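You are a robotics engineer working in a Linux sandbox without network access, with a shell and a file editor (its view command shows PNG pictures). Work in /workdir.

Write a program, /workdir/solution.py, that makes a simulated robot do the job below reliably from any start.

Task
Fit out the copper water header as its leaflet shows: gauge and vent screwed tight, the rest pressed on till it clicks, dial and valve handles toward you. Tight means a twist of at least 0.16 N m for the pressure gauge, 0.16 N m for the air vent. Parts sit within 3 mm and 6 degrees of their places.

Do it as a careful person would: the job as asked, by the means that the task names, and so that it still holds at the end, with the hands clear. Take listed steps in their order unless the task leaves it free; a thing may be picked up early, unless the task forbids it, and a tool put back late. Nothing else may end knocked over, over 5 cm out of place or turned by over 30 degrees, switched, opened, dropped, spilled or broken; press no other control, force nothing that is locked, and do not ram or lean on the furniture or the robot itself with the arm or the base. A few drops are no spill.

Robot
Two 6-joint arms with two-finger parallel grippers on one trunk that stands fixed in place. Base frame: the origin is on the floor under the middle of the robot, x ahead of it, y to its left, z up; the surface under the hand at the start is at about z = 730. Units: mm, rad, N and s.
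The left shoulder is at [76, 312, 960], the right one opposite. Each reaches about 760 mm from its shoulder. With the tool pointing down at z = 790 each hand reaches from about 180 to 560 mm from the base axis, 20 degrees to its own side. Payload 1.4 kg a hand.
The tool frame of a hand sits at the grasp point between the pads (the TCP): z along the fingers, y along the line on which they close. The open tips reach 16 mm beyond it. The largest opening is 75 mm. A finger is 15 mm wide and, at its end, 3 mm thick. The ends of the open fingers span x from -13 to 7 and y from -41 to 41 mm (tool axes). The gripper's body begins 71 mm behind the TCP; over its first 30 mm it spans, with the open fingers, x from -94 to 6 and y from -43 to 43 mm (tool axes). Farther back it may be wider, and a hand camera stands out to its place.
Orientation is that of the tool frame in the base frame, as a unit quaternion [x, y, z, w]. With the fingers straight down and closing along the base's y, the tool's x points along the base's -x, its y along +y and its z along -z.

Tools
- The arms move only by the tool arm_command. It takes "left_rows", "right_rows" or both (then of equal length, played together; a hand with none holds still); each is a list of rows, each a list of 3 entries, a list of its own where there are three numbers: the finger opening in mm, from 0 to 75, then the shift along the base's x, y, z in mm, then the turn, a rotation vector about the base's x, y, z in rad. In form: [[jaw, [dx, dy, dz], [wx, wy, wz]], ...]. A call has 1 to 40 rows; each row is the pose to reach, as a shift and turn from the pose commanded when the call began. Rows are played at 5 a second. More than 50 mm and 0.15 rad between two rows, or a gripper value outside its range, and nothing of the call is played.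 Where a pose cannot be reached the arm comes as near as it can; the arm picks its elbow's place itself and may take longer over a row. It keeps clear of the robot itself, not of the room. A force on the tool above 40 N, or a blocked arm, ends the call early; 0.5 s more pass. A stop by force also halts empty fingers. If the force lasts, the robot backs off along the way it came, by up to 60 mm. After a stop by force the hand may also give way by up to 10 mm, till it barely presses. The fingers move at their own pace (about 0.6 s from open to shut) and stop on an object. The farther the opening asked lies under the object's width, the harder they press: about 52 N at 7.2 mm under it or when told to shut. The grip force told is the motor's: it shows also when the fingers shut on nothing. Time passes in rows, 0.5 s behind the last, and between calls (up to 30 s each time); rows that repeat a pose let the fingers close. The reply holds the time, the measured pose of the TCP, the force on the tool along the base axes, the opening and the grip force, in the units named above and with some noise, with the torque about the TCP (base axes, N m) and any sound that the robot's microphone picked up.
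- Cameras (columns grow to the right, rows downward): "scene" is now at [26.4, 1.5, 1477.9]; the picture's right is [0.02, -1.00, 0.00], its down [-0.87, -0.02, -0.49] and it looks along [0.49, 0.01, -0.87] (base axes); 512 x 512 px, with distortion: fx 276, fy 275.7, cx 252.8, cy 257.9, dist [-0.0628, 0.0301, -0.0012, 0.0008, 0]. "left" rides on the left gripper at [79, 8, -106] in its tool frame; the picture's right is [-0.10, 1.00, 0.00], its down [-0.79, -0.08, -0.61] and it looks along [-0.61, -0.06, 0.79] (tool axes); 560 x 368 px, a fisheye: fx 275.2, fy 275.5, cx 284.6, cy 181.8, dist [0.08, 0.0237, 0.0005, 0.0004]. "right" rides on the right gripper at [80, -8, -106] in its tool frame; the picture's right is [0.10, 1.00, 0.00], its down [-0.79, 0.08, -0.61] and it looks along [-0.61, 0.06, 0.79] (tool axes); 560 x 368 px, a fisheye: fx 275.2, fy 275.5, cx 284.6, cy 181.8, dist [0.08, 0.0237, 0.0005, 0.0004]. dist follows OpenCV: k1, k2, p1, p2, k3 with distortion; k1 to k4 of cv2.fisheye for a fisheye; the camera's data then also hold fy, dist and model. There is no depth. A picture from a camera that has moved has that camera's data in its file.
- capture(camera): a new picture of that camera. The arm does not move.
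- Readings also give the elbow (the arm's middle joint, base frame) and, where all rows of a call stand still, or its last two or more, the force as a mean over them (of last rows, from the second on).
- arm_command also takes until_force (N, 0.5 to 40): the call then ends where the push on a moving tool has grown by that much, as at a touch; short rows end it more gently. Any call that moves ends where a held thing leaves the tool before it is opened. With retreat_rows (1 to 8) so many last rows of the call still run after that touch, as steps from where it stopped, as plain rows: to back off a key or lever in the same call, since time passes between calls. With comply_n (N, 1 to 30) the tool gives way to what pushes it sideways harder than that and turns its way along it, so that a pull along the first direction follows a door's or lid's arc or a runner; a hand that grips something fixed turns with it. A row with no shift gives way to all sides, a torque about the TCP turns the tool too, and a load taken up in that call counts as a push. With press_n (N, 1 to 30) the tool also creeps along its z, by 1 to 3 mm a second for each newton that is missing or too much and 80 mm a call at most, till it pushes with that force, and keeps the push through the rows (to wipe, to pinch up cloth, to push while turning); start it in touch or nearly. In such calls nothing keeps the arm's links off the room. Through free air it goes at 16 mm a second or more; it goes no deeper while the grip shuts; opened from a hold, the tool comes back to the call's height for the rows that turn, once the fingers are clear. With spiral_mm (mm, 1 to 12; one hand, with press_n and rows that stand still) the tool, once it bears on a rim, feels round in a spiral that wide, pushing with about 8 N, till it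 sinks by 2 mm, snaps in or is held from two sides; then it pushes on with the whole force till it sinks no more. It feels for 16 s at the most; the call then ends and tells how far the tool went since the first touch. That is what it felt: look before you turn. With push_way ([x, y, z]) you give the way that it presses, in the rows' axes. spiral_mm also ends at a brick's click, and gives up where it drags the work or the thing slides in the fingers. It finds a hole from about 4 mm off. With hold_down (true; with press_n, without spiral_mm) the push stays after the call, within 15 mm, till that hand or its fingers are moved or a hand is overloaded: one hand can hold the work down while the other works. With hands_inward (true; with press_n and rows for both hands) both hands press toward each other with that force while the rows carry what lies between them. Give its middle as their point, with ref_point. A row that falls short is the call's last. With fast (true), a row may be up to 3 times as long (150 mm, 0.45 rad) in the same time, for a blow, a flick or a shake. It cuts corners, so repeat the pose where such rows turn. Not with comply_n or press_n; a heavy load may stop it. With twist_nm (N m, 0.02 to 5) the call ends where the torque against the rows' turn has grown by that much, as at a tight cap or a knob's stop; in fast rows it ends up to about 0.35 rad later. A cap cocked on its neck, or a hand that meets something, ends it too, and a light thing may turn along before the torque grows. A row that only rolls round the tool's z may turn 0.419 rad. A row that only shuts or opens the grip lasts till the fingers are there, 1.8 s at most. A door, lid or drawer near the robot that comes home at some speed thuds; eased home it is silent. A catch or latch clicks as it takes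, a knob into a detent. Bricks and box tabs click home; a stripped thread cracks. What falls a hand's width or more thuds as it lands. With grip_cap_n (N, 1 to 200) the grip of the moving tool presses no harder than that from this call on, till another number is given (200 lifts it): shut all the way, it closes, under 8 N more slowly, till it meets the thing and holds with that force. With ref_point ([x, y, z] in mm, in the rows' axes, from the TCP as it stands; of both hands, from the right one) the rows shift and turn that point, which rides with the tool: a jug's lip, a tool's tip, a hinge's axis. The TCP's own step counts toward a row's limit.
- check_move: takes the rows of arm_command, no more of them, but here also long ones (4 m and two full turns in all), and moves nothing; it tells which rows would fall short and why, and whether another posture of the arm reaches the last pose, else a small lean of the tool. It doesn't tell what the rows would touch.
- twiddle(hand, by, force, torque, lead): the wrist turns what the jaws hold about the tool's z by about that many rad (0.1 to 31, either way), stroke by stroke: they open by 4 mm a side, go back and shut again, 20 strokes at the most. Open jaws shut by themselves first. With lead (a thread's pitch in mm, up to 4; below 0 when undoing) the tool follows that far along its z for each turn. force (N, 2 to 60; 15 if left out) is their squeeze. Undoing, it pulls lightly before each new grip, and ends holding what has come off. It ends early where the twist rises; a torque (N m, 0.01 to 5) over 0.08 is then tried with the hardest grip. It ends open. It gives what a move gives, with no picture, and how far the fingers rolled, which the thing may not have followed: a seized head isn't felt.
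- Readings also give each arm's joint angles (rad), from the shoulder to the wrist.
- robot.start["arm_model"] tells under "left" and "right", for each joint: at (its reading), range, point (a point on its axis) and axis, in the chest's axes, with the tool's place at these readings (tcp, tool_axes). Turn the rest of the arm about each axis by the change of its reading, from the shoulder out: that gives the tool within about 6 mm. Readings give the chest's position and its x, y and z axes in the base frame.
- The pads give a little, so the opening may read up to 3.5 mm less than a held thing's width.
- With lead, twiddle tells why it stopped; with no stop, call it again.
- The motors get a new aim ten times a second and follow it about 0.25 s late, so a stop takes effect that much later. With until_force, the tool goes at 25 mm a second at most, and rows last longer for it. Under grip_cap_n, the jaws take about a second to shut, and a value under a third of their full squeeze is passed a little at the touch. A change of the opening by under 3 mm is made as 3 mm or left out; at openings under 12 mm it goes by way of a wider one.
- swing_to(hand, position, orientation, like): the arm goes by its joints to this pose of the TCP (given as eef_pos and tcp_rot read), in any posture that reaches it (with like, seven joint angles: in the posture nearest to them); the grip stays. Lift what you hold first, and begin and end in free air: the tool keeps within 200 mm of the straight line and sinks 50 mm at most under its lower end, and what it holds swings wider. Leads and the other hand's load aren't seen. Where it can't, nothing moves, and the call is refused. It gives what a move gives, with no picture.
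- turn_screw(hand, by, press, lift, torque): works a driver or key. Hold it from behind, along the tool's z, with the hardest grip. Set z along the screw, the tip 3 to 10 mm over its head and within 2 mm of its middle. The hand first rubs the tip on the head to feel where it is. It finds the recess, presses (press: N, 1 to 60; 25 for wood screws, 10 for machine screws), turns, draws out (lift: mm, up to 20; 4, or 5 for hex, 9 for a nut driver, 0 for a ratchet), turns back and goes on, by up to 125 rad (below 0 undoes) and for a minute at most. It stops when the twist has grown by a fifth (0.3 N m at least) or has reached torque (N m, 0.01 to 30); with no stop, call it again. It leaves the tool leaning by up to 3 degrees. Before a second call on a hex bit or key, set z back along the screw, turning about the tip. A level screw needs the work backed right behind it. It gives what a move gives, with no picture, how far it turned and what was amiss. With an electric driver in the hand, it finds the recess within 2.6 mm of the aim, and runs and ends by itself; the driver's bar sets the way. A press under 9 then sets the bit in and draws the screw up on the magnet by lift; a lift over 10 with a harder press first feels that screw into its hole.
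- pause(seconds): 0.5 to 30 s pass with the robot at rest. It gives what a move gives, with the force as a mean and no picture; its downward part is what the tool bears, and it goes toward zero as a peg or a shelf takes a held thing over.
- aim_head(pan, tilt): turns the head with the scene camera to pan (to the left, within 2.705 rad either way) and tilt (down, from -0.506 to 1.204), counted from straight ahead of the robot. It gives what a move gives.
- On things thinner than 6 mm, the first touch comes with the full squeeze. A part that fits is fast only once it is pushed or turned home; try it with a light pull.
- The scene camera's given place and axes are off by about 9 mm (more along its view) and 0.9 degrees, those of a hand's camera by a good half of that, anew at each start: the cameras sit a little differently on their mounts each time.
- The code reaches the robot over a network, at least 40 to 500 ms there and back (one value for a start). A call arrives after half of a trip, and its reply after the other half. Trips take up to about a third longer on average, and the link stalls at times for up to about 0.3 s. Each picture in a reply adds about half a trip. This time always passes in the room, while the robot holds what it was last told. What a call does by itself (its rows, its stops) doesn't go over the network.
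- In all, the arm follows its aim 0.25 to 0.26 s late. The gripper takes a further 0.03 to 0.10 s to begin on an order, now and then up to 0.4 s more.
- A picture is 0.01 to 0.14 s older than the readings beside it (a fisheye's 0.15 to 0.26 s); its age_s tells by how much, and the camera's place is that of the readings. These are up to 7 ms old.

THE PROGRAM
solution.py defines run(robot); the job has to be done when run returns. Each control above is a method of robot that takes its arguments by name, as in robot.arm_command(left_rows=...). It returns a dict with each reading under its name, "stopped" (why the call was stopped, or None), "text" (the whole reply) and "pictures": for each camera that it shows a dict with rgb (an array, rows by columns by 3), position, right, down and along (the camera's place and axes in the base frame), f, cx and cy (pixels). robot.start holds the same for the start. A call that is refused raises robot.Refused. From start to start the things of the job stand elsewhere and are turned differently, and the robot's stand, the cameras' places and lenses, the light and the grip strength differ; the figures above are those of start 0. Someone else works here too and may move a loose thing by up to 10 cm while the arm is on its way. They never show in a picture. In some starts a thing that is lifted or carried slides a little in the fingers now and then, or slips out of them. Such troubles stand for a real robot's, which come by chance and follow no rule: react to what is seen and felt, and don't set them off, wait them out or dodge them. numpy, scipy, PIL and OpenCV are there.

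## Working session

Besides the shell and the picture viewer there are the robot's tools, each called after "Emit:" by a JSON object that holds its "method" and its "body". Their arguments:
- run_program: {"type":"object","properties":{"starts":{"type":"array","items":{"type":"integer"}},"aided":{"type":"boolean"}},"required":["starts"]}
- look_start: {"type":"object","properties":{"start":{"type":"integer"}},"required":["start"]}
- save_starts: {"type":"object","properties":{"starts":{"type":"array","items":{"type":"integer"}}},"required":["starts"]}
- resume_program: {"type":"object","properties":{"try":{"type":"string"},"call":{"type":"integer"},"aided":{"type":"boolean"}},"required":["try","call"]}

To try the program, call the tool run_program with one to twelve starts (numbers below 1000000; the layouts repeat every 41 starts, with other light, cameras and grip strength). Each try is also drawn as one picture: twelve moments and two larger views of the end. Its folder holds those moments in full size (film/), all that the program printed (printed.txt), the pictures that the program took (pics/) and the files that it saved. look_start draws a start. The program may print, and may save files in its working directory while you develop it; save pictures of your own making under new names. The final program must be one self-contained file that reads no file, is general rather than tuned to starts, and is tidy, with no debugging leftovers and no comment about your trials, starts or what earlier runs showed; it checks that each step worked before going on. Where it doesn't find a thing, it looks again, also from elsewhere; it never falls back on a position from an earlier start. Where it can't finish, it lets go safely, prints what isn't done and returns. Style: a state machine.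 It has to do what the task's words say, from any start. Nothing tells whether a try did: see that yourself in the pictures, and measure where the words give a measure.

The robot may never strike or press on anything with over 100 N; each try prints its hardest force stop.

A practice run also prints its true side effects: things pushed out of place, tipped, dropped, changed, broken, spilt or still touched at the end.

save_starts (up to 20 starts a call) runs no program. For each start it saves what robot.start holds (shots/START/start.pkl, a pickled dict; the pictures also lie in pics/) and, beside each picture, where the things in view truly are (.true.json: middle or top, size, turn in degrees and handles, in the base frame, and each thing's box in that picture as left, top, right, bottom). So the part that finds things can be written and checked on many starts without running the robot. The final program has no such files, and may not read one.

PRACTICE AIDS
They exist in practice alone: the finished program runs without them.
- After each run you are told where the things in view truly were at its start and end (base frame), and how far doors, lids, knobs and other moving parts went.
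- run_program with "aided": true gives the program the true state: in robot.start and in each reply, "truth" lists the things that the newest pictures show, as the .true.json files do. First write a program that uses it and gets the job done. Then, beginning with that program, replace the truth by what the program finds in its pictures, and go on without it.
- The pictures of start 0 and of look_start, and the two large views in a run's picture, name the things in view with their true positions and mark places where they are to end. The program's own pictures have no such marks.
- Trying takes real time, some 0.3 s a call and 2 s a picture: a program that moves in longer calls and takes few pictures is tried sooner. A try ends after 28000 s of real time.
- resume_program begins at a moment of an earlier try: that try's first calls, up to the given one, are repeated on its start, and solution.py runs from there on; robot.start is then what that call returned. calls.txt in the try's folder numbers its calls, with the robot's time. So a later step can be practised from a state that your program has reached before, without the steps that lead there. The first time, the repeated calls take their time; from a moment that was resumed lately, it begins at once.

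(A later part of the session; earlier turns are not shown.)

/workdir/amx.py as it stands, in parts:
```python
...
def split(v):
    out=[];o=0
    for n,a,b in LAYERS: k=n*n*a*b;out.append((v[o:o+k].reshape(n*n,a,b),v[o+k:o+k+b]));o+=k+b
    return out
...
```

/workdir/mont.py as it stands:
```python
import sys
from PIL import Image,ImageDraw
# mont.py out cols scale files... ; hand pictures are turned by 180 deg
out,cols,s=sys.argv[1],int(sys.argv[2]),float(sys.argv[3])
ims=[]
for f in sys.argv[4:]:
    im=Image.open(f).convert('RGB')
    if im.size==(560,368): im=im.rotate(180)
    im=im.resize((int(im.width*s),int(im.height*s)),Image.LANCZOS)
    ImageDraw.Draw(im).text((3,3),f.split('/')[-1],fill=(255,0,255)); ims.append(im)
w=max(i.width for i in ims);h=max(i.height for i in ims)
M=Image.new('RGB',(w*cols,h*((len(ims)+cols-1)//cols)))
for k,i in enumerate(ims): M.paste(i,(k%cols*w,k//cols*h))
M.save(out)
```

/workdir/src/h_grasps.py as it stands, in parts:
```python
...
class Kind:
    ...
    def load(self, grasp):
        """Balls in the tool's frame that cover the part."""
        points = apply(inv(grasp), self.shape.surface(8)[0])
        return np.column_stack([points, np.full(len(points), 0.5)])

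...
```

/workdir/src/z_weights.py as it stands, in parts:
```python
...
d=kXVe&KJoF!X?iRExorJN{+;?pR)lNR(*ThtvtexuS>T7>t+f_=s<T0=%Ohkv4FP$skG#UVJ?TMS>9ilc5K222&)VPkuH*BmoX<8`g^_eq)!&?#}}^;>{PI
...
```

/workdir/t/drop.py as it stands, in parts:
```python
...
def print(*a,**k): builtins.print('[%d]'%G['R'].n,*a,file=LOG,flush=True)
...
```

Emit:
{"method": "run_program", "body": {"starts": [1,14,4,13], "aided": true}}

```text
start 1: the program ran to its end; ended at 1421 s after 761 calls; force stops 0; side effects: none; picture: runs/072_start1/film.png
truly, at the start (base frame, mm): red valve middle [395.0, 143.0, 741.0], turned -44.0 degrees; red pipe middle [565.0, 165.0, 781.0], turned 90.0 degrees; blue valve middle [653.0, -122.0, 741.0], turned 4.0 degrees; blue pipe middle [465.0, 165.0, 781.0], turned 90.0 degrees; white valve middle [401.0, -183.0, 741.0], turned 163.0 degrees; white pipe middle [515.0, 165.0, 781.0], turned 90.0 degrees; orange valve middle [386.0, 19.0, 741.0], turned -179.0 degrees; orange pipe middle [615.0, 165.0, 781.0], turned 90.0 degrees; stop cap middle [390.0, -111.0, 745.0], turned -4.0 degrees; stop cap middle [517.0, -443.0, 745.0], turned 35.0 degrees; pressure gauge middle [630.0, -182.0, 749.0], turned -86.0 degrees; air vent middle [486.0, -112.0, 746.0], turned -88.0 degrees; clear cover middle [420.0, 457.0, 746.0], turned -90.0 degrees; thumb nut middle [455.0, 285.0, 737.0], turned 90.0 degrees; turntable base middle [535.0, 457.0, 758.0], turned -90.0 degrees; thumb nut middle [525.0, 285.0, 737.0], turned 90.0 degrees
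truly, at the end (base frame, mm): red valve middle [395.0, 143.0, 741.0], turned -44.0 degrees; red pipe middle [565.0, 165.0, 781.0], turned 90.0 degrees; blue valve middle [653.0, -122.0, 741.0], turned 4.0 degrees; blue pipe middle [465.0, 165.0, 781.0], turned 90.0 degrees; white valve middle [401.0, -183.0, 741.0], turned 163.0 degrees; white pipe middle [515.0, 165.0, 781.0], turned 90.0 degrees; orange valve middle [386.0, 19.0, 741.0], turned -179.0 degrees; orange pipe middle [615.0, 165.0, 781.0], turned 90.0 degrees; stop cap middle [390.0, -110.0, 745.0], turned -5.0 degrees; stop cap middle [517.0, -443.0, 745.0], turned 35.0 degrees; pressure gauge middle [560.0, 70.0, 823.0], turned -91.0 degrees; air vent middle [560.0, -310.0, 821.0], turned -146.0 degrees; thumb nut middle [525.0, 285.0, 737.0], turned 90.0 degrees; red crank middle [635.0, 277.0, 745.0], turned -90.0 degrees; thumb nut middle [455.0, 285.0, 737.0], turned 90.0 degrees; leaflet middle [807.0, -188.0, 863.0], turned -84.0 degrees
wrong after State.SCREW
[197] PICK [ 633. -132.  762.] twist 175.4 turned 0
[199] CARRY [458.  90. 756.] twist 68.8 turned 0
[208] PUT_DOWN [465.  97. 729.] twist 67.4 turned 0
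[219] PICK [463.  97. 756.] twist 64.9 turned 0
[221] CARRY [565.  86. 818.] twist 2.0 turned 0
[247] SET_ON [567.  85. 791.] twist 0.4 turned 0
  belief flipped
[406] SCREW [568.  83. 785.] twist 1.3 turned 1455
  TURNED [408] pressure gauge [ -0.  -0. 180.] seated True captive True
[408] CHECK [568.  83. 785.] twist -178.9 turned 1455
[549] UNSCREW [568.  82. 791.] twist 160.1 turned 0
[557] PICK [566.  84. 815.] twist 158.7 turned 0
[559] CARRY [461.  93. 761.] twist 90.7 turned 0
[566] PUT_DOWN [464.  91. 729.] twist 89.8 turned 0
[574] PICK [463.  90. 757.] twist 90.6 turned 0
[576] CARRY [566.  86. 818.] twist -0.3 turned 0
[607] SET_ON [567.  85. 790.] twist 0.3 turned 0
[759] SCREW [567.  83. 785.] twist 0.7 turned 1455
[761] CHECK [567.  83. 785.] twist 0.6 turned 1455
[761] END t=1421 real=1665 cpu=176 pics=127

start 14: the program ran to its end; ended at 785 s after 400 calls; force stops 0; side effects: none; picture: runs/072_start14/film.png
truly, at the start (base frame, mm): red valve middle [338.0, 60.0, 741.0], turned -159.0 degrees; red pipe middle [415.0, 265.0, 781.0], turned 90.0 degrees; blue valve middle [251.0, 95.0, 741.0], turned -132.0 degrees; blue pipe middle [315.0, 265.0, 781.0], turned 90.0 degrees; white valve middle [555.0, -161.0, 741.0], turned 38.0 degrees; white pipe middle [365.0, 265.0, 781.0], turned 90.0 degrees; orange valve middle [437.0, 338.0, 741.0], turned 7.0 degrees; orange pipe middle [465.0, 265.0, 781.0], turned 90.0 degrees; stop cap middle [551.0, 140.0, 745.0], turned 32.0 degrees; stop cap middle [240.0, -118.0, 745.0], turned 120.0 degrees; pressure gauge middle [226.0, -77.0, 749.0], turned -20.0 degrees; air vent middle [294.0, -204.0, 746.0], turned 119.0 degrees; thumb nut middle [305.0, 385.0, 737.0],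 turned 90.0 degrees; thumb nut middle [375.0, 385.0, 737.0], turned 90.0 degrees; red crank middle [485.0, 378.0, 745.0], turned -90.0 degrees; green gear middle [520.0, 495.0, 760.0], turned -50.0 degrees
truly, at the end (base frame, mm): red valve middle [338.0, 60.0, 741.0], turned -159.0 degrees; red pipe middle [415.0, 265.0, 781.0], turned 90.0 degrees; blue valve middle [251.0, 95.0, 741.0], turned -132.0 degrees; blue pipe middle [315.0, 265.0, 781.0], turned 90.0 degrees; white valve middle [555.0, -161.0, 741.0], turned 38.0 degrees; white pipe middle [365.0, 265.0, 781.0], turned 90.0 degrees; orange valve middle [437.0, 338.0, 741.0], turned 7.0 degrees; orange pipe middle [465.0, 265.0, 781.0], turned 90.0 degrees; stop cap middle [240.0, -118.0, 745.0], turned 120.0 degrees; pressure gauge middle [410.0, 170.0, 823.0], turned -90.0 degrees; air vent middle [294.0, -204.0, 746.0], turned 119.0 degrees; thumb nut middle [375.0, 385.0, 737.0], turned 90.0 degrees; red crank middle [485.0, 378.0, 745.0], turned -90.0 degrees; thumb nut middle [305.0, 385.0, 737.0], turned 90.0 degrees; leaflet middle [702.0, 113.0, 863.0], turned -90.0 degrees; green gear middle [520.0, 495.0, 760.0], turned -50.0 degrees
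wrong after State.SCREW
[33] PICK [196. -58. 763.] twist 109.6 turned 0
[35] CARRY [305. 163. 760.] twist 22.4 turned 0
[44] PUT_DOWN [311. 172. 730.] twist 23.0 turned 0
[55] PICK [308. 172. 758.] twist 23.4 turned 0
[57] CARRY [412. 175. 817.] twist -0.2 turned 0
[73] SET_ON [413. 177. 790.] twist 0.4 turned 0
  belief flipped
[180] SCREW [414. 177. 785.] twist 0.4 turned 1450
  TURNED [182] pressure gauge [  0.   0. 180.] seated True captive True
[182] CHECK [414. 176. 785.] twist -179.9 turned 1450
[266] UNSCREW [413. 176. 790.] twist 148.5 turned 0
[275] PICK [412. 176. 820.] twist 148.7 turned 0
[278] CARRY [412. 177. 819.] twist 0.2 turned 0
[292] SET_ON [413. 177. 790.] twist 0.2 turned 0
[398] SCREW [413. 177. 785.] twist -0.1 turned 1447
[400] CHECK [413. 177. 785.] twist -0.3 turned 1447
[400] END t=784 real=1008 cpu=118 pics=65

start 4: the program ran to its end; ended at 561 s after 317 calls; force stops 0; side effects: none; picture: runs/072_start4/film.png
truly, at the start (base frame, mm): red valve middle [501.0, 136.0, 741.0], turned -26.0 degrees; red pipe middle [565.0, 315.0, 781.0], turned 90.0 degrees; blue valve middle [453.0, 223.0, 741.0], turned -179.0 degrees; blue pipe middle [465.0, 315.0, 781.0], turned 90.0 degrees; white valve middle [378.0, -216.0, 741.0], turned 153.0 degrees; white pipe middle [515.0, 315.0, 781.0], turned 90.0 degrees; orange valve middle [419.0, -12.0, 741.0], turned 90.0 degrees; orange pipe middle [615.0, 315.0, 781.0], turned 90.0 degrees; stop cap middle [421.0, 135.0, 745.0], turned -43.0 degrees; stop cap middle [679.0, 100.0, 745.0], turned 155.0 degrees; pressure gauge middle [453.0, -204.0, 741.0], turned 77.0 degrees; air vent middle [473.0, -65.0, 746.0], turned 57.0 degrees; thumb nut middle [455.0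, 435.0, 737.0], turned 90.0 degrees; thumb nut middle [525.0, 435.0, 737.0], turned 90.0 degrees
truly, at the end (base frame, mm): red valve middle [501.0, 136.0, 741.0], turned -26.0 degrees; red pipe middle [565.0, 315.0, 781.0], turned 90.0 degrees; blue valve middle [453.0, 223.0, 741.0], turned -179.0 degrees; blue pipe middle [465.0, 315.0, 781.0], turned 90.0 degrees; white valve middle [378.0, -216.0, 741.0], turned 153.0 degrees; white pipe middle [515.0, 315.0, 781.0], turned 90.0 degrees; orange valve middle [419.0, -12.0, 741.0], turned 90.0 degrees; orange pipe middle [615.0, 315.0, 781.0], turned 90.0 degrees; stop cap middle [421.0, 135.0, 745.0], turned -43.0 degrees; stop cap middle [679.0, 100.0, 745.0], turned 155.0 degrees; pressure gauge middle [560.0, 220.0, 823.0], turned -89.0 degrees; air vent middle [473.0, -65.0, 746.0], turned 57.0 degrees; thumb nut middle [525.0, 435.0, 737.0], turned 90.0 degrees; red crank middle [635.0, 428.0, 745.0], turned -90.0 degrees; thumb nut middle [455.0, 435.0, 737.0], turned 90.0 degrees; green gear middle [670.0, 545.0, 760.0], turned -50.0 degrees
wrong after State.SET_ON
[36] PICK [ 437. -215.  770.] twist 149.7 turned 0
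[38] CARRY [ 447. -186.  773.] twist 6.9 turned 0
[43] PUT_DOWN [ 446. -187.  742.] twist 85.6 turned 0
[54] PICK [ 443. -186.  767.] twist -156.4 turned 0
[56] CARRY [458.  46. 754.] twist -44.1 turned 0
[64] PUT_DOWN [459.  53. 729.] twist -43.4 turned 0
[73] PICK [459.  52. 756.] twist -44.5 turned 0
[75] CARRY [575. 202. 819.] twist 0.4 turned 0
  belief flipped
[95] SET_ON [577. 202. 790.] twist 0.3 turned 0
  TURNED [97] pressure gauge [  0.  -0. 180.] seated False captive False
SCREW: the pressure gauge isn't where it was.
[97] SCREW [577. 202. 790.] twist -179.7 turned 0
[98] RECOVER [577. 202. 790.] twist -179.7 turned 0
[108] PICK [577. 202. 817.] twist -179.1 turned 0
[111] CARRY [574. 201. 819.] twist -0.6 turned 0
SET_ON: the pressure gauge couldn't be steered to its place.
[137] SET_ON [575. 205. 797.] twist 0.6 turned 0
[140] RECOVER [575. 204. 817.] twist 0.3 turned 0
[142] CARRY [574. 202. 815.] twist 0.8 turned 0
SET_ON: the pressure gauge couldn't be steered to its place.
[161] SET_ON [576. 206. 800.] twist 0.1 turned 0
[164] RECOVER [576. 206. 819.] twist 0.4 turned 0
[166] CARRY [456.  48. 755.] twist 23.1 turned 0
[174] PUT_DOWN [458.  51. 729.] twist 23.2 turned 0
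[182] PICK [458.  51. 756.] twist 23.5 turned 0
[184] CARRY [574. 204. 819.] twist -0.7 turned 0
[199] SET_ON [576. 202. 790.] twist -0.0 turned 0
[315] SCREW [576. 203. 784.] twist -0.4 turned 1450
[317] CHECK [576. 203. 785.] twist -0.8 turned 1450
[317] END t=561 real=740 cpu=117 pics=68

start 13: the program ran to its end; ended at 449 s after 213 calls; force stops 0; side effects: none; picture: runs/072_start13/film.png
truly, at the start (base frame, mm): red valve middle [343.0, -20.0, 741.0], turned 162.0 degrees; red pipe middle [415.0, 215.0, 781.0], turned 90.0 degrees; blue valve middle [483.0, 65.0, 741.0], turned 124.0 degrees; blue pipe middle [315.0, 215.0, 781.0], turned 90.0 degrees; white valve middle [286.0, -208.0, 741.0], turned 114.0 degrees; white pipe middle [365.0, 215.0, 781.0], turned 90.0 degrees; orange valve middle [465.0, -5.0, 742.0], turned -175.0 degrees; orange pipe middle [465.0, 215.0, 781.0], turned 90.0 degrees; stop cap middle [485.0, -113.0, 745.0], turned -152.0 degrees; stop cap middle [485.0, -307.0, 745.0], turned -71.0 degrees; pressure gauge middle [255.0, -37.0, 741.0], turned 158.0 degrees; air vent middle [260.0, -397.0, 746.0], turned -108.0 degrees; thumb nut middle [305.0, 335.0, 737.0], turned 90.0 degrees; thumb nut middle [375.0, 335.0, 737.0], turned 90.0 degrees; red crank middle [485.0, 327.0, 745.0], turned -90.0 degrees; leaflet middle [675.0, 32.0, 863.0], turned -79.0 degrees
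truly, at the end (base frame, mm): red valve middle [343.0, -20.0, 741.0], turned 162.0 degrees; red pipe middle [415.0, 215.0, 781.0], turned 90.0 degrees; blue valve middle [483.0, 65.0, 741.0], turned 124.0 degrees; blue pipe middle [315.0, 215.0, 781.0], turned 90.0 degrees; white valve middle [286.0, -208.0, 741.0], turned 114.0 degrees; white pipe middle [365.0, 215.0, 781.0], turned 90.0 degrees; orange valve middle [465.0, -5.0, 742.0], turned -175.0 degrees; orange pipe middle [465.0, 215.0, 781.0], turned 90.0 degrees; stop cap middle [485.0, -113.0, 745.0], turned -152.0 degrees; stop cap middle [485.0, -307.0, 745.0], turned -71.0 degrees; pressure gauge middle [410.0, 120.0, 823.0], turned -90.0 degrees; air vent middle [260.0, -397.0, 746.0], turned -108.0 degrees; thumb nut middle [375.0, 335.0, 737.0], turned 90.0 degrees; red crank middle [485.0, 327.0, 745.0], turned -90.0 degrees; thumb nut middle [305.0, 335.0, 737.0], turned 90.0 degrees; leaflet middle [675.0, 32.0, 863.0], turned -79.0 degrees
wrong after State.SET_ON
[35] PICK [238. -63. 768.] twist -143.1 turned 0
[38] CARRY [246.  19. 758.] twist 112.8 turned 0
[45] PUT_DOWN [242.  16. 730.] twist 111.8 turned 0
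[54] PICK [244.  15. 758.] twist 113.5 turned 0
[56] CARRY [407. 125. 818.] twist 0.5 turned 0
  belief flipped
[76] SET_ON [409. 127. 790.] twist -0.7 turned 0
  TURNED [78] pressure gauge [  0.   0. 180.] seated False captive False
SCREW: the pressure gauge isn't where it was.
[78] SCREW [409. 127. 790.] twist 179.3 turned 0
[79] RECOVER [409. 127. 790.] twist 179.3 turned 0
[87] PICK [409. 128. 817.] twist 178.2 turned 0
[90] CARRY [408. 128. 818.] twist 0.5 turned 0
[105] SET_ON [409. 127. 791.] twist -0.6 turned 0
[211] SCREW [409. 127. 785.] twist 0.4 turned 1447
[213] CHECK [409. 127. 785.] twist 0.3 turned 1447
[213] END t=448 real=597 cpu=102 pics=45
```

```bash
cd /workdir && grep -v "arm_command$\|capture$\|aim_head$" runs/070_start425/calls.txt runs/070_start427/calls.txt | head -20; ls runs/070_start425/film runs/070_start427/film; cat runs/070_start425/printed.txt; cat t/stops.py; cat runs/070_start425/pics/009_left.json | head -c 900
```

```text
runs/070_start425/film:
00_0s.png
01_56s.png
02_151s.png
03_215s.png
04_335s.png
05_529s.png
06_820s.png
07_1079s.png
08_1332s.png
09_1560s.png
10_1919s.png
11_2292s.png

runs/070_start427/film:
00_0s.png
01_37s.png
02_102s.png
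03_173s.png
04_251s.png
05_352s.png
06_484s.png
07_663s.png
08_868s.png
09_1079s.png
10_1268s.png
11_1461s.png
PICK: the fingers have no room round the blue valve.
PICK: the left hand was stopped.
PICK: the red valve isn't where it was.
The header is fitted out.
from lib import *
for run in sys.argv[1:]:
    state=''
    for e in reclog(run):
        if 'mark' in e: state=e['mark'];cur=e['job']['part']
        if e.get('call')=='arm_command':
            r=e['reply'];s='left' if 'left_rows' in e['args'] else 'right'
            keys=[k for k in r if 'reach' in k or 'body' in k]
            if (r['stopped'] and 'twist' not in r['stopped'] and 'torque' not in r['stopped']) or keys or (r.get('heard') and r['heard']!='snap'): print(run[9:],e['n'],state,cur and kit()[cur[1]].name,r[s+'_force'],r['stopped'],keys,r.get('heard'))
{"position": [379.8, 79.3, 981.0], "right": [0.6417, 0.7663, 0.0296], "down": [0.3922, -0.3611, 0.846], "along": [0.6591, -0.5313, -0.5323], "f": 275.2, "cx": 284.6, "cy": 181.8, "fy": 275.5, "dist": [0.08, 0.0237, 0.0005, 0.0004], "model": "fisheye", "age_s": 0.185}
```

View /workdir/runs/070_start425/film.png

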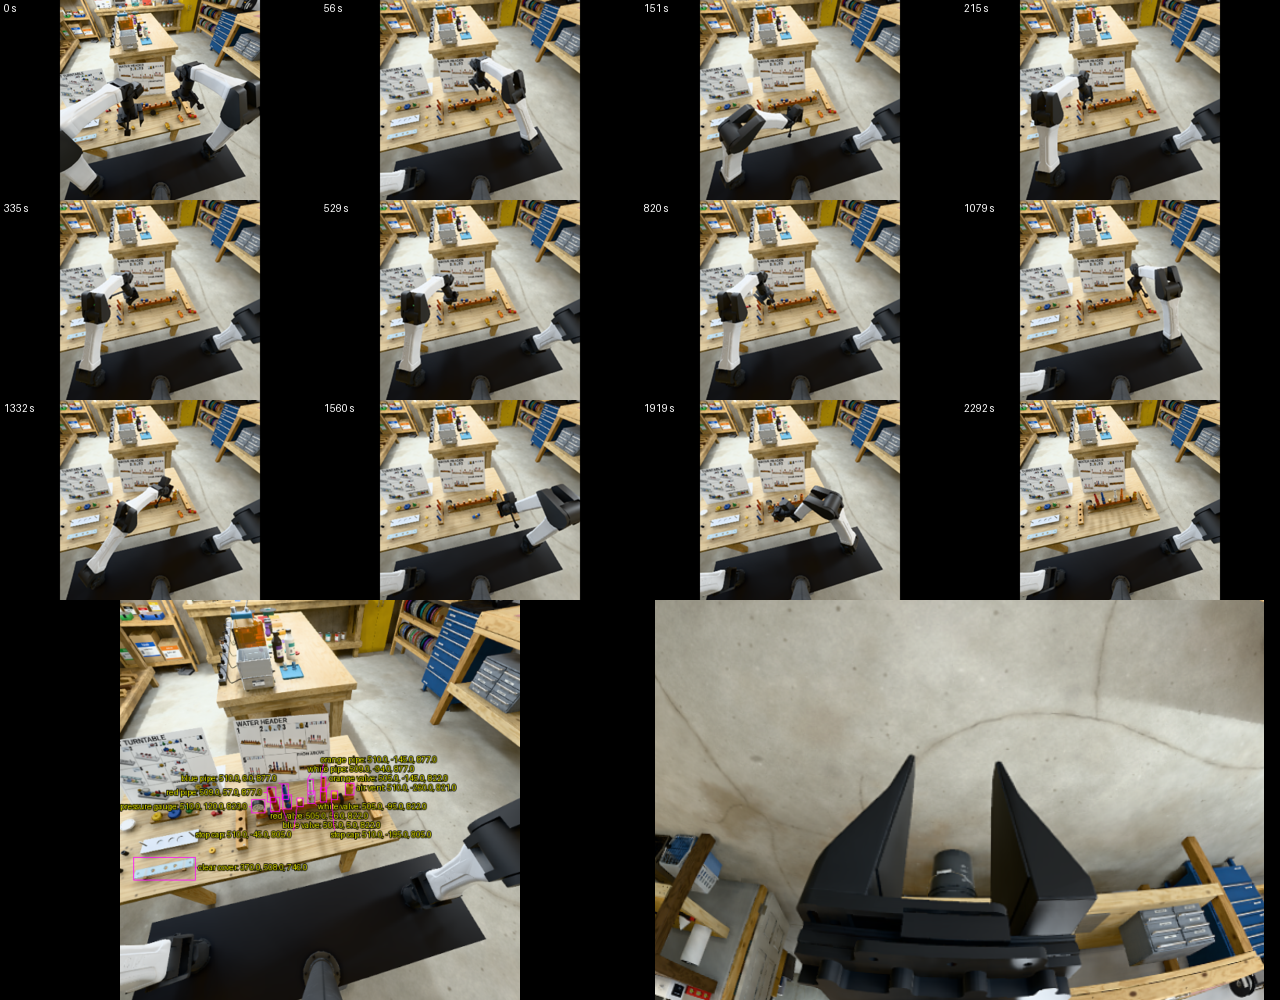

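```bash
cd /workdir/t && timeout 500 ../py stops.py $(cd ../runs; ls -d 072_* 068_* 064_* 061_* 049_*) | grep -v "None \[\] \(thud\|knock\|click\)" | cut -c1-220 | head -50
```

```text
247 229 PUT_DOWN pressure gauge [-0.1, 1.6, 0.2] stopped in row 2 (right hand): the held thing left the tool; the commanded pose is now the measured one [] None
247 250 PICK pressure gauge [1.2, -1.6, -0.4] stopped in row 5 (left hand): the held thing left the tool; the commanded pose is now the measured one [] None
267 185 CARRY air vent [-0.4, -0.6, 0.1] stopped in row 31 (right hand): the held thing left the tool; the commanded pose is now the measured one [] None
276 380 CARRY air vent [-0.4, 1.1, 0.9] stopped in row 8 (left hand): the held thing left the tool; the commanded pose is now the measured one [] None
279 687 CARRY blue valve [0.4, 0.4, 0.2] stopped in row 4 (left hand): the held thing left the tool; the commanded pose is now the measured one [] None
279 782 CARRY red valve [-2.0, 1.7, 0.2] stopped in row 10 (left hand): the held thing left the tool; the commanded pose is now the measured one [] None
280 598 PICK red valve [-6.0, -1.2, 2.0] None ['right hand out of reach, approached as far as the arm can'] None
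281 943 CARRY orange pipe [-0.1, 0.6, 0.0] stopped in row 8 (left hand): the held thing left the tool; the commanded pose is now the measured one [] thud
282 573 PICK blue valve [0.3, -0.4, -1.4] stopped in row 5 (left hand): the held thing left the tool; the commanded pose is now the measured one [] None
283 398 PICK inner stop cap [0.1, -0.6, -1.4] stopped in row 5 (right hand): the held thing left the tool; the commanded pose is now the measured one [] None
283 411 PICK inner stop cap [-0.2, 0.6, -1.3] stopped in row 5 (right hand): the held thing left the tool; the commanded pose is now the measured one [] None
283 470 PUT_DOWN orange valve [0.7, -1.1, 0.0] None ['right hand out of reach, approached as far as the arm can'] None
289 517 PICK white valve [1.9, 0.2, -1.2] stopped in row 5 (right hand): the held thing left the tool; the commanded pose is now the measured one [] None
291 245 CARRY air vent [1.9, 0.4, 0.4] stopped in row 5 (right hand): the held thing left the tool; the commanded pose is now the measured one [] None
293 368 CARRY outer stop cap [-0.2, -1.2, 0.3] stopped in row 7 (right hand): the held thing left the tool; the commanded pose is now the measured one [] None
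293 673 CARRY red valve [-1.5, -1.2, 1.9] stopped in row 23 (right hand): the held thing left the tool; the commanded pose is now the measured one [] None
301 547 PICK blue valve [0.4, -0.3, -0.9] stopped in row 5 (right hand): the held thing left the tool; the commanded pose is now the measured one [] None
302 443 CARRY orange valve [1.7, 1.1, 0.2] stopped in row 9 (right hand): the held thing left the tool; the commanded pose is now the measured one [] thud
302 648 CARRY orange valve [0.5, -0.2, 1.1] stopped in row 34 (right hand): the held thing left the tool; the commanded pose is now the measured one [] None
305 489 CARRY white valve [-0.1, -0.6, -0.3] stopped in row 6 (left hand): the held thing left the tool; the commanded pose is now the measured one [] None
307 34 CARRY pressure gauge [0.3, 0.3, -0.3] stopped in row 6 (right hand): the held thing left the tool; the commanded pose is now the measured one [] None
307 48 CARRY pressure gauge [1.1, -0.6, -0.1] stopped in row 14 (right hand): the held thing left the tool; the commanded pose is now the measured one [] None
307 546 CARRY white valve [1.0, -0.8, -1.1] stopped in row 16 (left hand): the held thing left the tool; the commanded pose is now the measured one [] None
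310 50 PICK pressure gauge [0.8, 1.5, -3.0] stopped in row 5 (right hand): the held thing left the tool; the commanded pose is now the measured one [] None
310 247 PICK air vent [0.7, 0.8, -0.8] stopped in row 5 (right hand): the held thing left the tool; the commanded pose is now the measured one [] None
329 338 PICK pressure gauge [2.0, -0.1, -2.4] stopped in row 5 (right hand): the held thing left the tool; the commanded pose is now the measured one [] None
329 374 CARRY pressure gauge [0.5, 0.2, 0.1] stopped in row 17 (right hand): the held thing left the tool; the commanded pose is now the measured one [] None
335 736 PICK orange valve [0.7, 0.7, -2.2] stopped in row 5 (right hand): the held thing left the tool; the commanded pose is now the measured one [] None
335 750 PICK orange valve [0.3, 0.4, -0.5] stopped in row 5 (left hand): the held thing left the tool; the commanded pose is now the measured one [] None
335 1003 CARRY blue valve [0.4, 0.5, 0.5] stopped in row 5 (left hand): the held thing left the tool; the commanded pose is now the measured one [] None
344 379 PICK air vent [0.9, 0.7, -2.3] stopped in row 5 (right hand): the held thing left the tool; the commanded pose is now the measured one [] None
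344 761 PICK outer stop cap [0.8, -3.4, -1.3] stopped in row 5 (left hand): the held thing left the tool; the commanded pose is now the measured one [] None
344 1341 PICK red valve [0.9, 0.9, -1.8] stopped in row 5 (left hand): the held thing left the tool; the commanded pose is now the measured one [] None
349 330 CARRY air vent [1.4, -2.3, -1.2] stopped in row 5 (right hand): the held thing left the tool; the commanded pose is now the measured one [] None
349 587 CARRY outer stop cap [-0.1, -0.7, -0.7] stopped in row 5 (right hand): the held thing left the tool; the commanded pose is now the measured one [] None
349 833 PICK inner stop cap [-0.6, -0.8, 1.3] None ['right hand out of reach, approached as far as the arm can'] None
349 863 CARRY inner stop cap [-1.0, -1.0, -0.4] stopped in row 20 (right hand): the held thing left the tool; the commanded pose is now the measured one [] None
349 904 PRESS inner stop cap [-0.8, 0.7, 8.4] stopped in row 5 (right hand): the arm was blocked (hand on something outside); the commanded pose is now the measured one [] None
349 1077 PICK white valve [0.2, -0.8, -2.1] stopped in row 5 (right hand): the held thing left the tool; the commanded pose is now the measured one [] None
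349 1333 CARRY red valve [-0.4, -1.9, -0.1] stopped in row 7 (right hand): the held thing left the tool; the commanded pose is now the measured one [] None
357 1628 CARRY blue valve [0.8, -0.6, -0.3] stopped in row 10 (right hand): the held thing left the tool; the commanded pose is now the measured one [] None
359 478 PICK air vent [1.6, 0.1, -0.2] stopped in row 5 (right hand): the held thing left the tool; the commanded pose is now the measured one [] None
359 707 PICK outer stop cap [1.4, 0.7, -1.1] stopped in row 5 (right hand): the held thing left the tool; the commanded pose is now the measured one [] None
359 1065 PUT_DOWN orange valve [0.3, -0.1, 0.1] None ['right hand out of reach, approached as far as the arm can'] None
359 1514 CARRY red valve [-2.7, 0.9, 1.6] stopped in row 35 (right hand): the held thing left the tool; the commanded pose is now the measured one [] thud
359 1596 SHOVE air vent [0.8, 1.0, 1.1] None ['right hand out of reach, approached as far as the arm can'] None
359 1675 SHOVE air vent [0.9, 2.6, -1.0] None ['right hand out of reach, approached as far as the arm can'] None
359 2015 PICK orange pipe [-0.6, -0.2, -0.3] stopped in row 7 (right hand): the held thing left the tool; the commanded pose is now the measured one [] None
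359 2128 SHOVE white pipe [-0.6, -1.8, 0.0] None ['right hand out of reach, approached as far as the arm can'] None
359 2150 SHOVE white pipe [0.7, -1.3, 0.4] None ['right hand out of reach, approached as far as the arm can'] None
```

```bash
cd /workdir && ./py - <<'E'
import glob,json,numpy as np
calls=[l.split() for l in open('runs/070_start425/calls.txt')]
caps=[c for c in calls if c[3]=='capture']
fs=sorted([f for f in glob.glob('runs/070_start425/pics/*.json') if not f.split('/')[-1].startswith('000')],key=lambda f:int(f.split('/')[-1].split('_')[0]))
print(len(caps),len(fs))
for c,f in zip(caps,fs):
    if 1560<float(c[1])<2050: d=json.load(open(f));print(c[0],c[1],f.split('/')[-1][:-5],np.round(d['position']),end=' | ')
E
```

```text
205 205
712 1563.1 769_right [ 209. -292.  819.] | 717 1570.9 774_right [ 206. -292.  834.] | 719 1580.9 776_right [ 377. -248.  939.] | 727 1593.3 784_right [ 378. -252.  953.] | 729 1600.5 786_right [ 285. -148.  912.] | 731 1603.7 788_right [ 288. -142.  879.] | 735 1610.4 792_right [ 290. -145.  891.] | 737 1616.0 794_right [ 399. -147.  966.] | 740 1620.7 797_right [ 398. -148.  947.] | 754 1639.8 811_right [ 399. -148.  922.] | 757 1645.8 815_right [ 394. -148.  965.] | 759 1648.9 817_right [ 356. -134.  939.] | 761 1655.9 819_right [ 597. -130.  825.] | 763 1659.0 821_right [ 604. -141.  798.] | 767 1665.3 825_right [ 604. -146.  814.] | 770 1679.2 828_right [ 385. -227.  948.] | 780 1693.7 838_right [ 385. -244.  957.] | 782 1701.2 840_right [ 263. -191.  894.] | 784 1704.1 842_right [ 267. -185.  866.] | 788 1710.5 846_right [ 271. -184.  878.] | 790 1716.2 848_right [392. -95. 955.] | 794 1722.1 852_right [391. -94. 936.] | 796 1725.2 854_right [392. -95. 937.] | 812 1747.4 871_right [392. -96. 912.] | 815 1753.2 874_right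 [383. -96. 958.] | 817 1756.6 876_right [362. -95. 946.] | 821 1775.5 880_left [355. 102. 813.] | 823 1778.7 882_left [357.  89. 790.] | 827 1785.1 886_left [355.  82. 802.] | 829 1794.6 888_left [367. -10. 953.] | 837 1806.5 896_left [363. -12. 958.] | 839 1812.8 898_left [389. 133. 884.] | 841 1815.9 900_left [401. 128. 852.] | 846 1823.6 906_left [400. 125. 862.] | 848 1831.2 908_left [396.  56. 942.] | 850 1834.5 910_left [394.  56. 922.] | 852 1837.8 912_left [394.  56. 921.] | 868 1861.0 928_left [394.  56. 896.] | 871 1866.8 931_left [383.  61. 937.] | 873 1870.6 933_left [353.  -9. 958.] | 876 1888.3 936_right [ 371. -308.  893.] | 879 1894.2 939_right [ 337. -397.  921.] | 881 1897.1 941_right [ 336. -391.  894.] | 885 1903.1 945_right [ 339. -386.  910.] | 888 1916.7 948_right [325. -34. 814.] | 899 1932.4 960_right [315. -55. 812.] | 903 1949.8 964_left [311. 186. 894.] | 905 1953.1 966_left [311. 180. 864.] | 910 1961.0 971_left [315. 178. 878.] | 912 1967.2 973_left [391.  61. 956.] | 914 1970.8 975_left [389.  62. 936.] | 929 1991.6 990_left [390.  60. 910.] | 932 1997.2 993_left [380.  62. 953.] | 934 2000.5 995_left [355.  82. 952.] | 936 2006.5 997_left [544. 369. 872.] | 938 2009.4 999_left [545. 362. 843.] | 944 2018.5 1005_left [545. 354. 870.] | 946 2025.7 1008_left [414. -45. 975.] | 949 2029.8 1011_left [415. -46. 954.] | 951 2032.3 1013_left [416. -45. 951.] | 954 2036.3 1016_left [416. -46. 954.] | 
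```

```bash
cd /workdir && ./py - <<'E'
import glob,json,numpy as np
calls=[l.split() for l in open('runs/070_start425/calls.txt')]
caps=[c for c in calls if c[3]=='capture']
fs=sorted([f for f in glob.glob('runs/070_start425/pics/*.json') if not f.split('/')[-1].startswith('000')],key=lambda f:int(f.split('/')[-1].split('_')[0]))
for c,f in zip(caps,fs):
    if 60<float(c[1])<300 or 480<float(c[1])<760 or 1130<float(c[1])<1560: d=json.load(open(f));print(c[0],c[1],f.split('/')[-1][:-5],np.round(d['position']).astype(int),end=' | ')
E
```

```text
21 63.5 029_right [ 337 -333 1028] | 23 66.9 031_right [ 429 -320  976] | 25 70.2 034_right [ 452 -193  975] | 27 103.7 037_right [346 -73 884] | 29 106.5 039_right [348 -72 851] | 33 112.6 044_right [349 -74 860] | 35 120.2 047_right [ 386 -132  895] | 42 131.0 055_right [ 385 -132  903] | 46 151.0 061_left [231  -7 816] | 48 154.1 063_left [240  -7 786] | 53 162.2 069_left [244  -8 800] | 55 172.2 072_left [367   9 949] | 64 185.4 082_left [349  -4 952] | 66 191.5 084_left [470  98 912] | 68 194.5 087_left [471  96 887] | 73 202.5 093_left [465  94 896] | 75 212.4 095_left [400 127 956] | 80 219.4 101_left [400 129 934] | 82 222.2 103_left [400 128 936] | 90 237.5 112_left [400 128 926] | 94 244.3 117_left [394 128 971] | 96 247.7 119_left [409 127 991] | 98 250.8 121_left [411 128 959] | 114 280.9 139_left [462  39 953] | 218 492.1 253_left [418 153 986] | 220 497.8 255_left [536 210 985] | 222 501.0 258_left [538 205 959] | 233 525.9 269_left [542 204 941] | 242 548.4 279_left [542 204 942] | 251 570.8 289_left [545 202 945] | 260 592.9 299_left [539 205 943] | 269 615.5 308_left [546 202 946] | 281 641.5 321_left [539 204 947] | 290 663.7 331_left [546 202 946] | 299 686.2 340_left [539 205 948] | 305 697.4 347_left [453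 196 990] | 307 703.8 349_left [405  49 964] | 309 706.9 351_left [407  50 935] | 314 715.1 356_left [410  53 944] | 316 720.2 358_left [390 130 941] | 319 724.8 361_left [391 129 923] | 326 738.9 369_left [391 130 913] | 330 745.9 373_left [383 131 956] | 332 749.3 375_left [411 128 991] | 334 752.3 377_left [414 128 962] | 513 1138.2 564_right [ 520 -337  954] | 522 1160.0 573_right [ 521 -337  952] | 531 1182.2 582_right [ 520 -338  952] | 540 1204.2 592_right [ 520 -339  951] | 549 1226.0 601_right [ 521 -339  950] | 558 1247.8 610_right [ 521 -339  949] | 591 1295.0 644_right [ 472 -189  989] | 595 1311.8 648_left [587 268 823] | 597 1314.9 650_left [591 272 788] | 601 1321.2 654_left [592 272 796] | 603 1329.0 656_left [416 -96 884] | 606 1333.7 660_left [416 -98 864] | 630 1369.4 684_left [403 -87 878] | 634 1389.8 688_right [ 400 -214  944] | 637 1393.9 691_right [ 400 -215  923] | 650 1412.6 705_right [ 402 -215  939] | 654 1433.5 709_left [623 154 855] | 661 1473.9 716_right [442  20 849] | 663 1477.0 718_right [448  21 820] | 667 1483.9 723_right [446  20 830] | 669 1491.8 725_right [ 267 -116  830] | 677 1504.1 733_right [ 253 -127  840] | 679 1508.7 735_right [238  71 858] | 681 1511.7 737_right [245  73 830] | 685 1517.9 741_right [248  73 839] | 687 1523.8 743_right [ 404 -113  916] | 690 1528.2 746_right [ 402 -112  896] | 708 1554.5 764_right [ 393 -119  911] | 710 1559.9 767_right [ 209 -294  847] | 
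```

```bash
cd /workdir && sed -n 648,662p runs/070_start425/calls.txt | tr '\n' ';'; P=runs/070_start425/pics; ./py mont.py v/a.png 2 1 $P/709_left.png $P/716_right.png $P/648_left.png $P/654_left.png
```

```text
648 1410.1 s arm_command;649 1412.2 s arm_command;650 1412.6 s capture;651 1423.3 s arm_command;652 1429.4 s arm_command;653 1433.1 s arm_command;654 1433.5 s capture;655 1437.0 s arm_command;656 1445.7 s arm_command;657 1447.5 s arm_command;658 1461.4 s arm_command;659 1464.5 s arm_command;660 1473.5 s arm_command;661 1473.9 s capture;662 1476.6 s arm_command;
```

View /workdir/v/a.png

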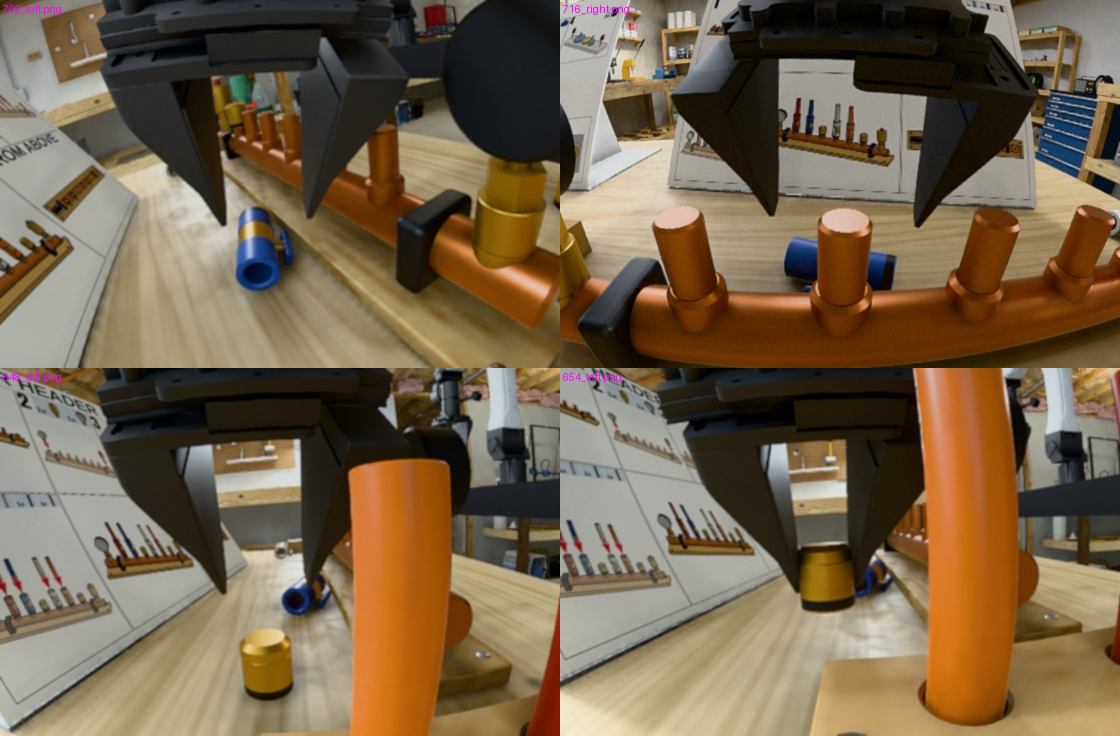

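```bash
cd /workdir && sed -n 95,278p src/g_kinematics.py
```

```text
    def solve(self, T):
        """The joint readings at which the tool truly has these poses, and their room to the limits."""
        return inverse(self.side, inv(self._base(self.error)) @ T, self.error[6:12] + self.error[12:])

    def moved(self, way):
        """The play is partly forgotten when the joints have gone so far."""
        keep = np.concatenate([np.ones(12), np.full(6, max(1 - 20 * way, 0.8) * np.exp(-way / 0.4))])
        self.error = self.error * keep
        self.spread = self.spread * np.outer(keep, keep)
        self.spread[12:, 12:] += np.diag(self.PLAY ** 2 * (1 - keep[12:] ** 2))

    def slope(self, q):
        """How the tool shifts and turns with each error."""
        T = self.tool(q)
        return np.stack([difference(self.frames(q, self.error + 1e-4 * e)[-1], T, T[:3, 3]) / 1e-4
                         for e in np.eye(18)], 1)

    def doubt(self, q):
        J = self.slope(q)
        return J @ self.spread @ J.T

    def learn(self, q, seen, spread):
        """Take in that the tool is at seen, with this spread; no picture is trusted beyond its own flaws."""
        J, T = self.slope(q), self.tool(q)
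        doubt = J @ self.spread @ J.T
        news = np.linalg.inv(spread) - np.linalg.inv(doubt)
        news = news @ np.linalg.inv(np.eye(6) + spread_of(0.5, 0.2 * DEG) @ news)
        gain = self.spread @ J.T @ np.linalg.inv(doubt)
        self.error = self.error + gain @ difference(seen, T, T[:3, 3])
        self.spread = self.spread - gain @ (doubt - np.linalg.inv(np.linalg.inv(doubt) + news)) @ gain.T


# A finger, level by level along the tool's z: its thickness, and how far back it reaches along x.
FINGER_Z = np.array([-59.2, -47.2, -39.2, -31.2, -21.2, -12.2, 2.8, 8.8, 12.8, 14.8])
FINGER_THICK = np.array([24.2, 22.7, 19.1, 15.8, 11.5, 7.7, 4.8, 3.7, 3.0, 2.4])
FINGER_BACK = np.array([-62.0, -51.6, -43.5, -35.8, -30.5, -24.6, -14.9, -9.5, -5.9, -3.9])
FINGER_FRONT, FINGER_TIP = 7.3, 15.5


@lru_cache(8)
def finger_shape(opening):
    """Both fingers, in the tool's frame."""
    levels = [[[FINGER_FRONT, 0, z], [FINGER_FRONT, thick, z], [back, 0, z], [back, thick / 2, z]]
              for z, thick, back in zip(FINGER_Z, FINGER_THICK, FINGER_BACK)]
    return Shape([Block((np.array(a + b) + [0, opening / 2, 0]) * [1, s, 1], ROBOT)
                  for a, b in zip(levels, levels[1:]) for s in (1, -1)])


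@lru_cache(32)
def hand_balls(opening):
    """Balls (x, y, z in the tool's frame, and radius) that cover the hand."""
    balls = []
    for z, r in ((14, 1.4), (9, 1.9), (3, 2.4), (-5, 3), (-14, 4), (-25, 4), (-37, 5), (-52, 7)):
        back, thick = (np.interp(z, FINGER_Z, a) for a in (FINGER_BACK, FINGER_THICK))
        for share in np.linspace(0, 1, 2 + int((-back) / 18)):
            x, outer = back + r + share * (FINGER_FRONT - back - 2 * r), max(thick * (1 + share) / 2 - r, r)
            balls += [[x, s * (opening / 2 + outer), z, r] for s in (1, -1)]
    balls += [[x, s * (opening / 2 + 12), -64, 13] for x in (-84, -64, -44, -24, -5) for s in (1, -1)]
    balls += [[x, y, -80, 20] for x in (-78, -56, -34, -12) for y in (-26, 0, 26)]
    balls += [[-44, 0, z, 34] for z in (-110, -140, -175)]
    balls += [[x, 0, -124, 12] for x in (0, 20, 40, 60)] + [[85, y, -116, 20] for y in (-8, 8)]
    return np.array(balls, float)


LINK_BALLS = {1: np.array([[0, 0, z, 52] for z in (130, 200, 264)], float),
              2: np.array([[x, 0, 55, 48] for x in (0, 60, 120, 180, 245)], float),
              3: np.array([[35, 0, 0, 42], [66, 0, 50, 46], [66, 0, 72, 46]], float)}


def body_gap(side, q, opening):
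    """How far the hand stays outside the zone that the robot keeps free round its plate, arm bases and upper arm."""
    frames, balls = links(side, q), hand_balls(round(opening))
    balls = balls[(balls[:, 3] > 10) | (np.arange(len(balls)) % 4 < 2)]
    p, r = apply(frames[-1], balls[:, :3]), balls[:, 3] - 10 * (balls[:, 0] > 10)
    plate = np.hypot(np.maximum(np.maximum(p[..., 0] - 178, np.abs(p[..., 1]) - 450), 0),
                     np.maximum(np.abs(p[..., 2] - 828) - 38, 0))
    bases = np.hypot(np.maximum(np.hypot(p[..., 0] - 60, np.abs(p[..., 1]) - 300) - 75, 0),
                     np.maximum(p[..., 2] - 1000, 0) * (p[..., 1] * SIGN[side] > 0))
    p = apply(inv(frames[1]), p)
    upper = np.linalg.norm(p - EZ * np.clip(p[..., 2:], 0, UPPER_ARM), axis=-1) - 60
    return (np.minimum(np.minimum(plate, bases), upper) - r).min(-1)


class Room:
    """What an arm has to keep clear of: the bench, the robot itself and some things."""

    REACH = 30.0

    def __init__(self, things, bench=None):
        self.solids, self.bench = [], bench
        for thing in things:
            for solid in thing.shape.solids:
                points = solid.corners if isinstance(solid, Block) else solid.outline(EX * 1e4, 6)[0]
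                points = apply(thing.pose, points)
                self.solids.append((solid, inv(thing.pose).astype(np.float32), points.min(0), points.max(0)))

    def gaps(self, centres, radii):
        """The free space between balls and the things, up to REACH."""
        points = centres.reshape(-1, 3).astype(np.float32)
        r = np.broadcast_to(radii, centres.shape[:-1]).ravel().astype(np.float32)
        gap = np.full(len(r), self.REACH, np.float32)
        x, y, z = np.ascontiguousarray(points.T)
        bottom, wide = z - r - self.REACH, r + self.REACH
        for solid, back, low, high in self.solids:
            near = np.flatnonzero(bottom < high[2])
            for c, lo, hi in ((y, low[1], high[1]), (x, low[0], high[0])):
                near = near[np.abs(c[near] - np.float32((lo + hi) / 2)) < np.float32((hi - lo) / 2) + wide[near]]
            if len(near):
                gap[near] = np.minimum(gap[near], solid.distance(apply(back, points[near])) - r[near])
        return gap.reshape(centres.shape[:-1])

    def clearance(self, arm, q, opening, load=np.empty((0, 4))):
        """The least gap between the room and the arm in postures q; load: balls that the hand carries.

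        Bulky parts are known less well and count as nearer; the fingertips may come close to the bench."""
        frames = arm.frames(q)
        balls = [(frames[-1], np.vstack([hand_balls(round(opening)), load]))]
        balls += [(frames[i], b) for i, b in LINK_BALLS.items()]
        centres = np.concatenate([apply(T, b[:, :3]) for T, b in balls], -2)
        radii = np.concatenate([b[:, 3] for _, b in balls])
        above = centres[..., 2] - BENCH_Z - radii
        above = above + 4 * ((radii < 2.5) & (above > 1.5))
        gap = (np.minimum(self.gaps(centres, radii), above) - np.where(radii > 10, 3, 0)).min(-1)
        if len(load) and self.bench is not None:
            gap = np.minimum(gap, self.inset(frames[-1][..., :3, 3]) + 15)
        body = body_gap(arm.side, q, opening)
        return np.minimum(gap, body + np.clip(3 * body, 0, 10))

    def inset(self, points):
        """How far inside the bench's edges the points lie."""
        p = apply(inv(self.bench), points)[..., :2]
        return np.minimum(p - BENCH_LOW, BENCH_HIGH - p).min(-1)


def between(side, q0, q1, spacing):
    """Postures from q0 (left out) to q1 such that the hand goes about spacing mm from one to the next."""
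    T = forward(side, np.linspace(q0, q1, 9))
    way = np.linalg.norm(np.diff(T[:, :3, 3], axis=0), axis=1).max()
    swing = np.linalg.norm(rotvec_of(inv(T[:-1]) @ T[1:]), axis=1).max()
    return np.linspace(q0, q1, 2 + int(8 * max(way, 310 * swing) / spacing))[1:]


def plan_path(arm, room, q0, q1, opening, load=np.empty((0, 4)), margin=18.0):
    """Postures to pass from q0 to q1, or None.  Near its ends the path may be as tight as they are."""
    ends = np.array([q0, q1])
    tight, places = room.clearance(arm, ends, opening, load), arm.tool(ends)

    def free(a, b):
        qs = between(arm.side, a, b, 18)
        T = arm.tool(qs)[:, None]
        away = np.linalg.norm(T[..., :3, 3] - places[:, :3, 3], axis=-1)
        away = away + 60 * np.linalg.norm(rotvec_of(inv(places) @ T), axis=-1)
        need = np.minimum((tight - 2 + 0.15 * away).min(1), margin)
        return (room.clearance(arm, qs, opening, load) >= need).all()

    if free(q0, q1):
        return [q1]
    rng = np.random.default_rng(1)
    lifted = [arm.solve(raised(places, up) @ pose([0, 0, -back]))
              for up, back in ((50, 0), (0, 60), (60, 50), (120, 0), (100, 100), (0, 140), (180, 60))]
    near = np.vstack([q[ok > 0.02] for q, ok in lifted])
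    share = rng.random((500, 1))
    wide = q0 * share + q1 * (1 - share) + rng.normal(size=(500, 6)) * [0.25, 0.35, 0.35, 0.35, 0.25, 0.3]
    wide[:, 1] -= 0.25
    back, ok = arm.solve(arm.tool(wide))
    vias = np.vstack([near, wide[(ok > 0.04) & (np.abs(back - wide).max(1) < 0.01)]])
    vias = vias[room.clearance(arm, vias, opening, load) > margin]
    weight = np.array([2.0, 2.0, 1.6, 1.0, 0.8, 0.6])

    def length(a, b):
        return np.linalg.norm((a - b) * weight, axis=-1)

    starts, goals = [], []
    for via in vias[np.argsort(length(vias, q0) + length(vias, q1))][:90]:
        leaves, arrives = free(q0, via), free(via, q1)
        if leaves and arrives:
            return [via, q1]
        pairs = [(via, b) for b in goals[:4]] if leaves else [(a, via) for a in starts[:4]] if arrives else []
        for a, b in pairs:
            if free(a, b):
                return [a, b, q1]
        starts += [via] * bool(leaves)
        goals += [via] * bool(arrives)
    return None
```

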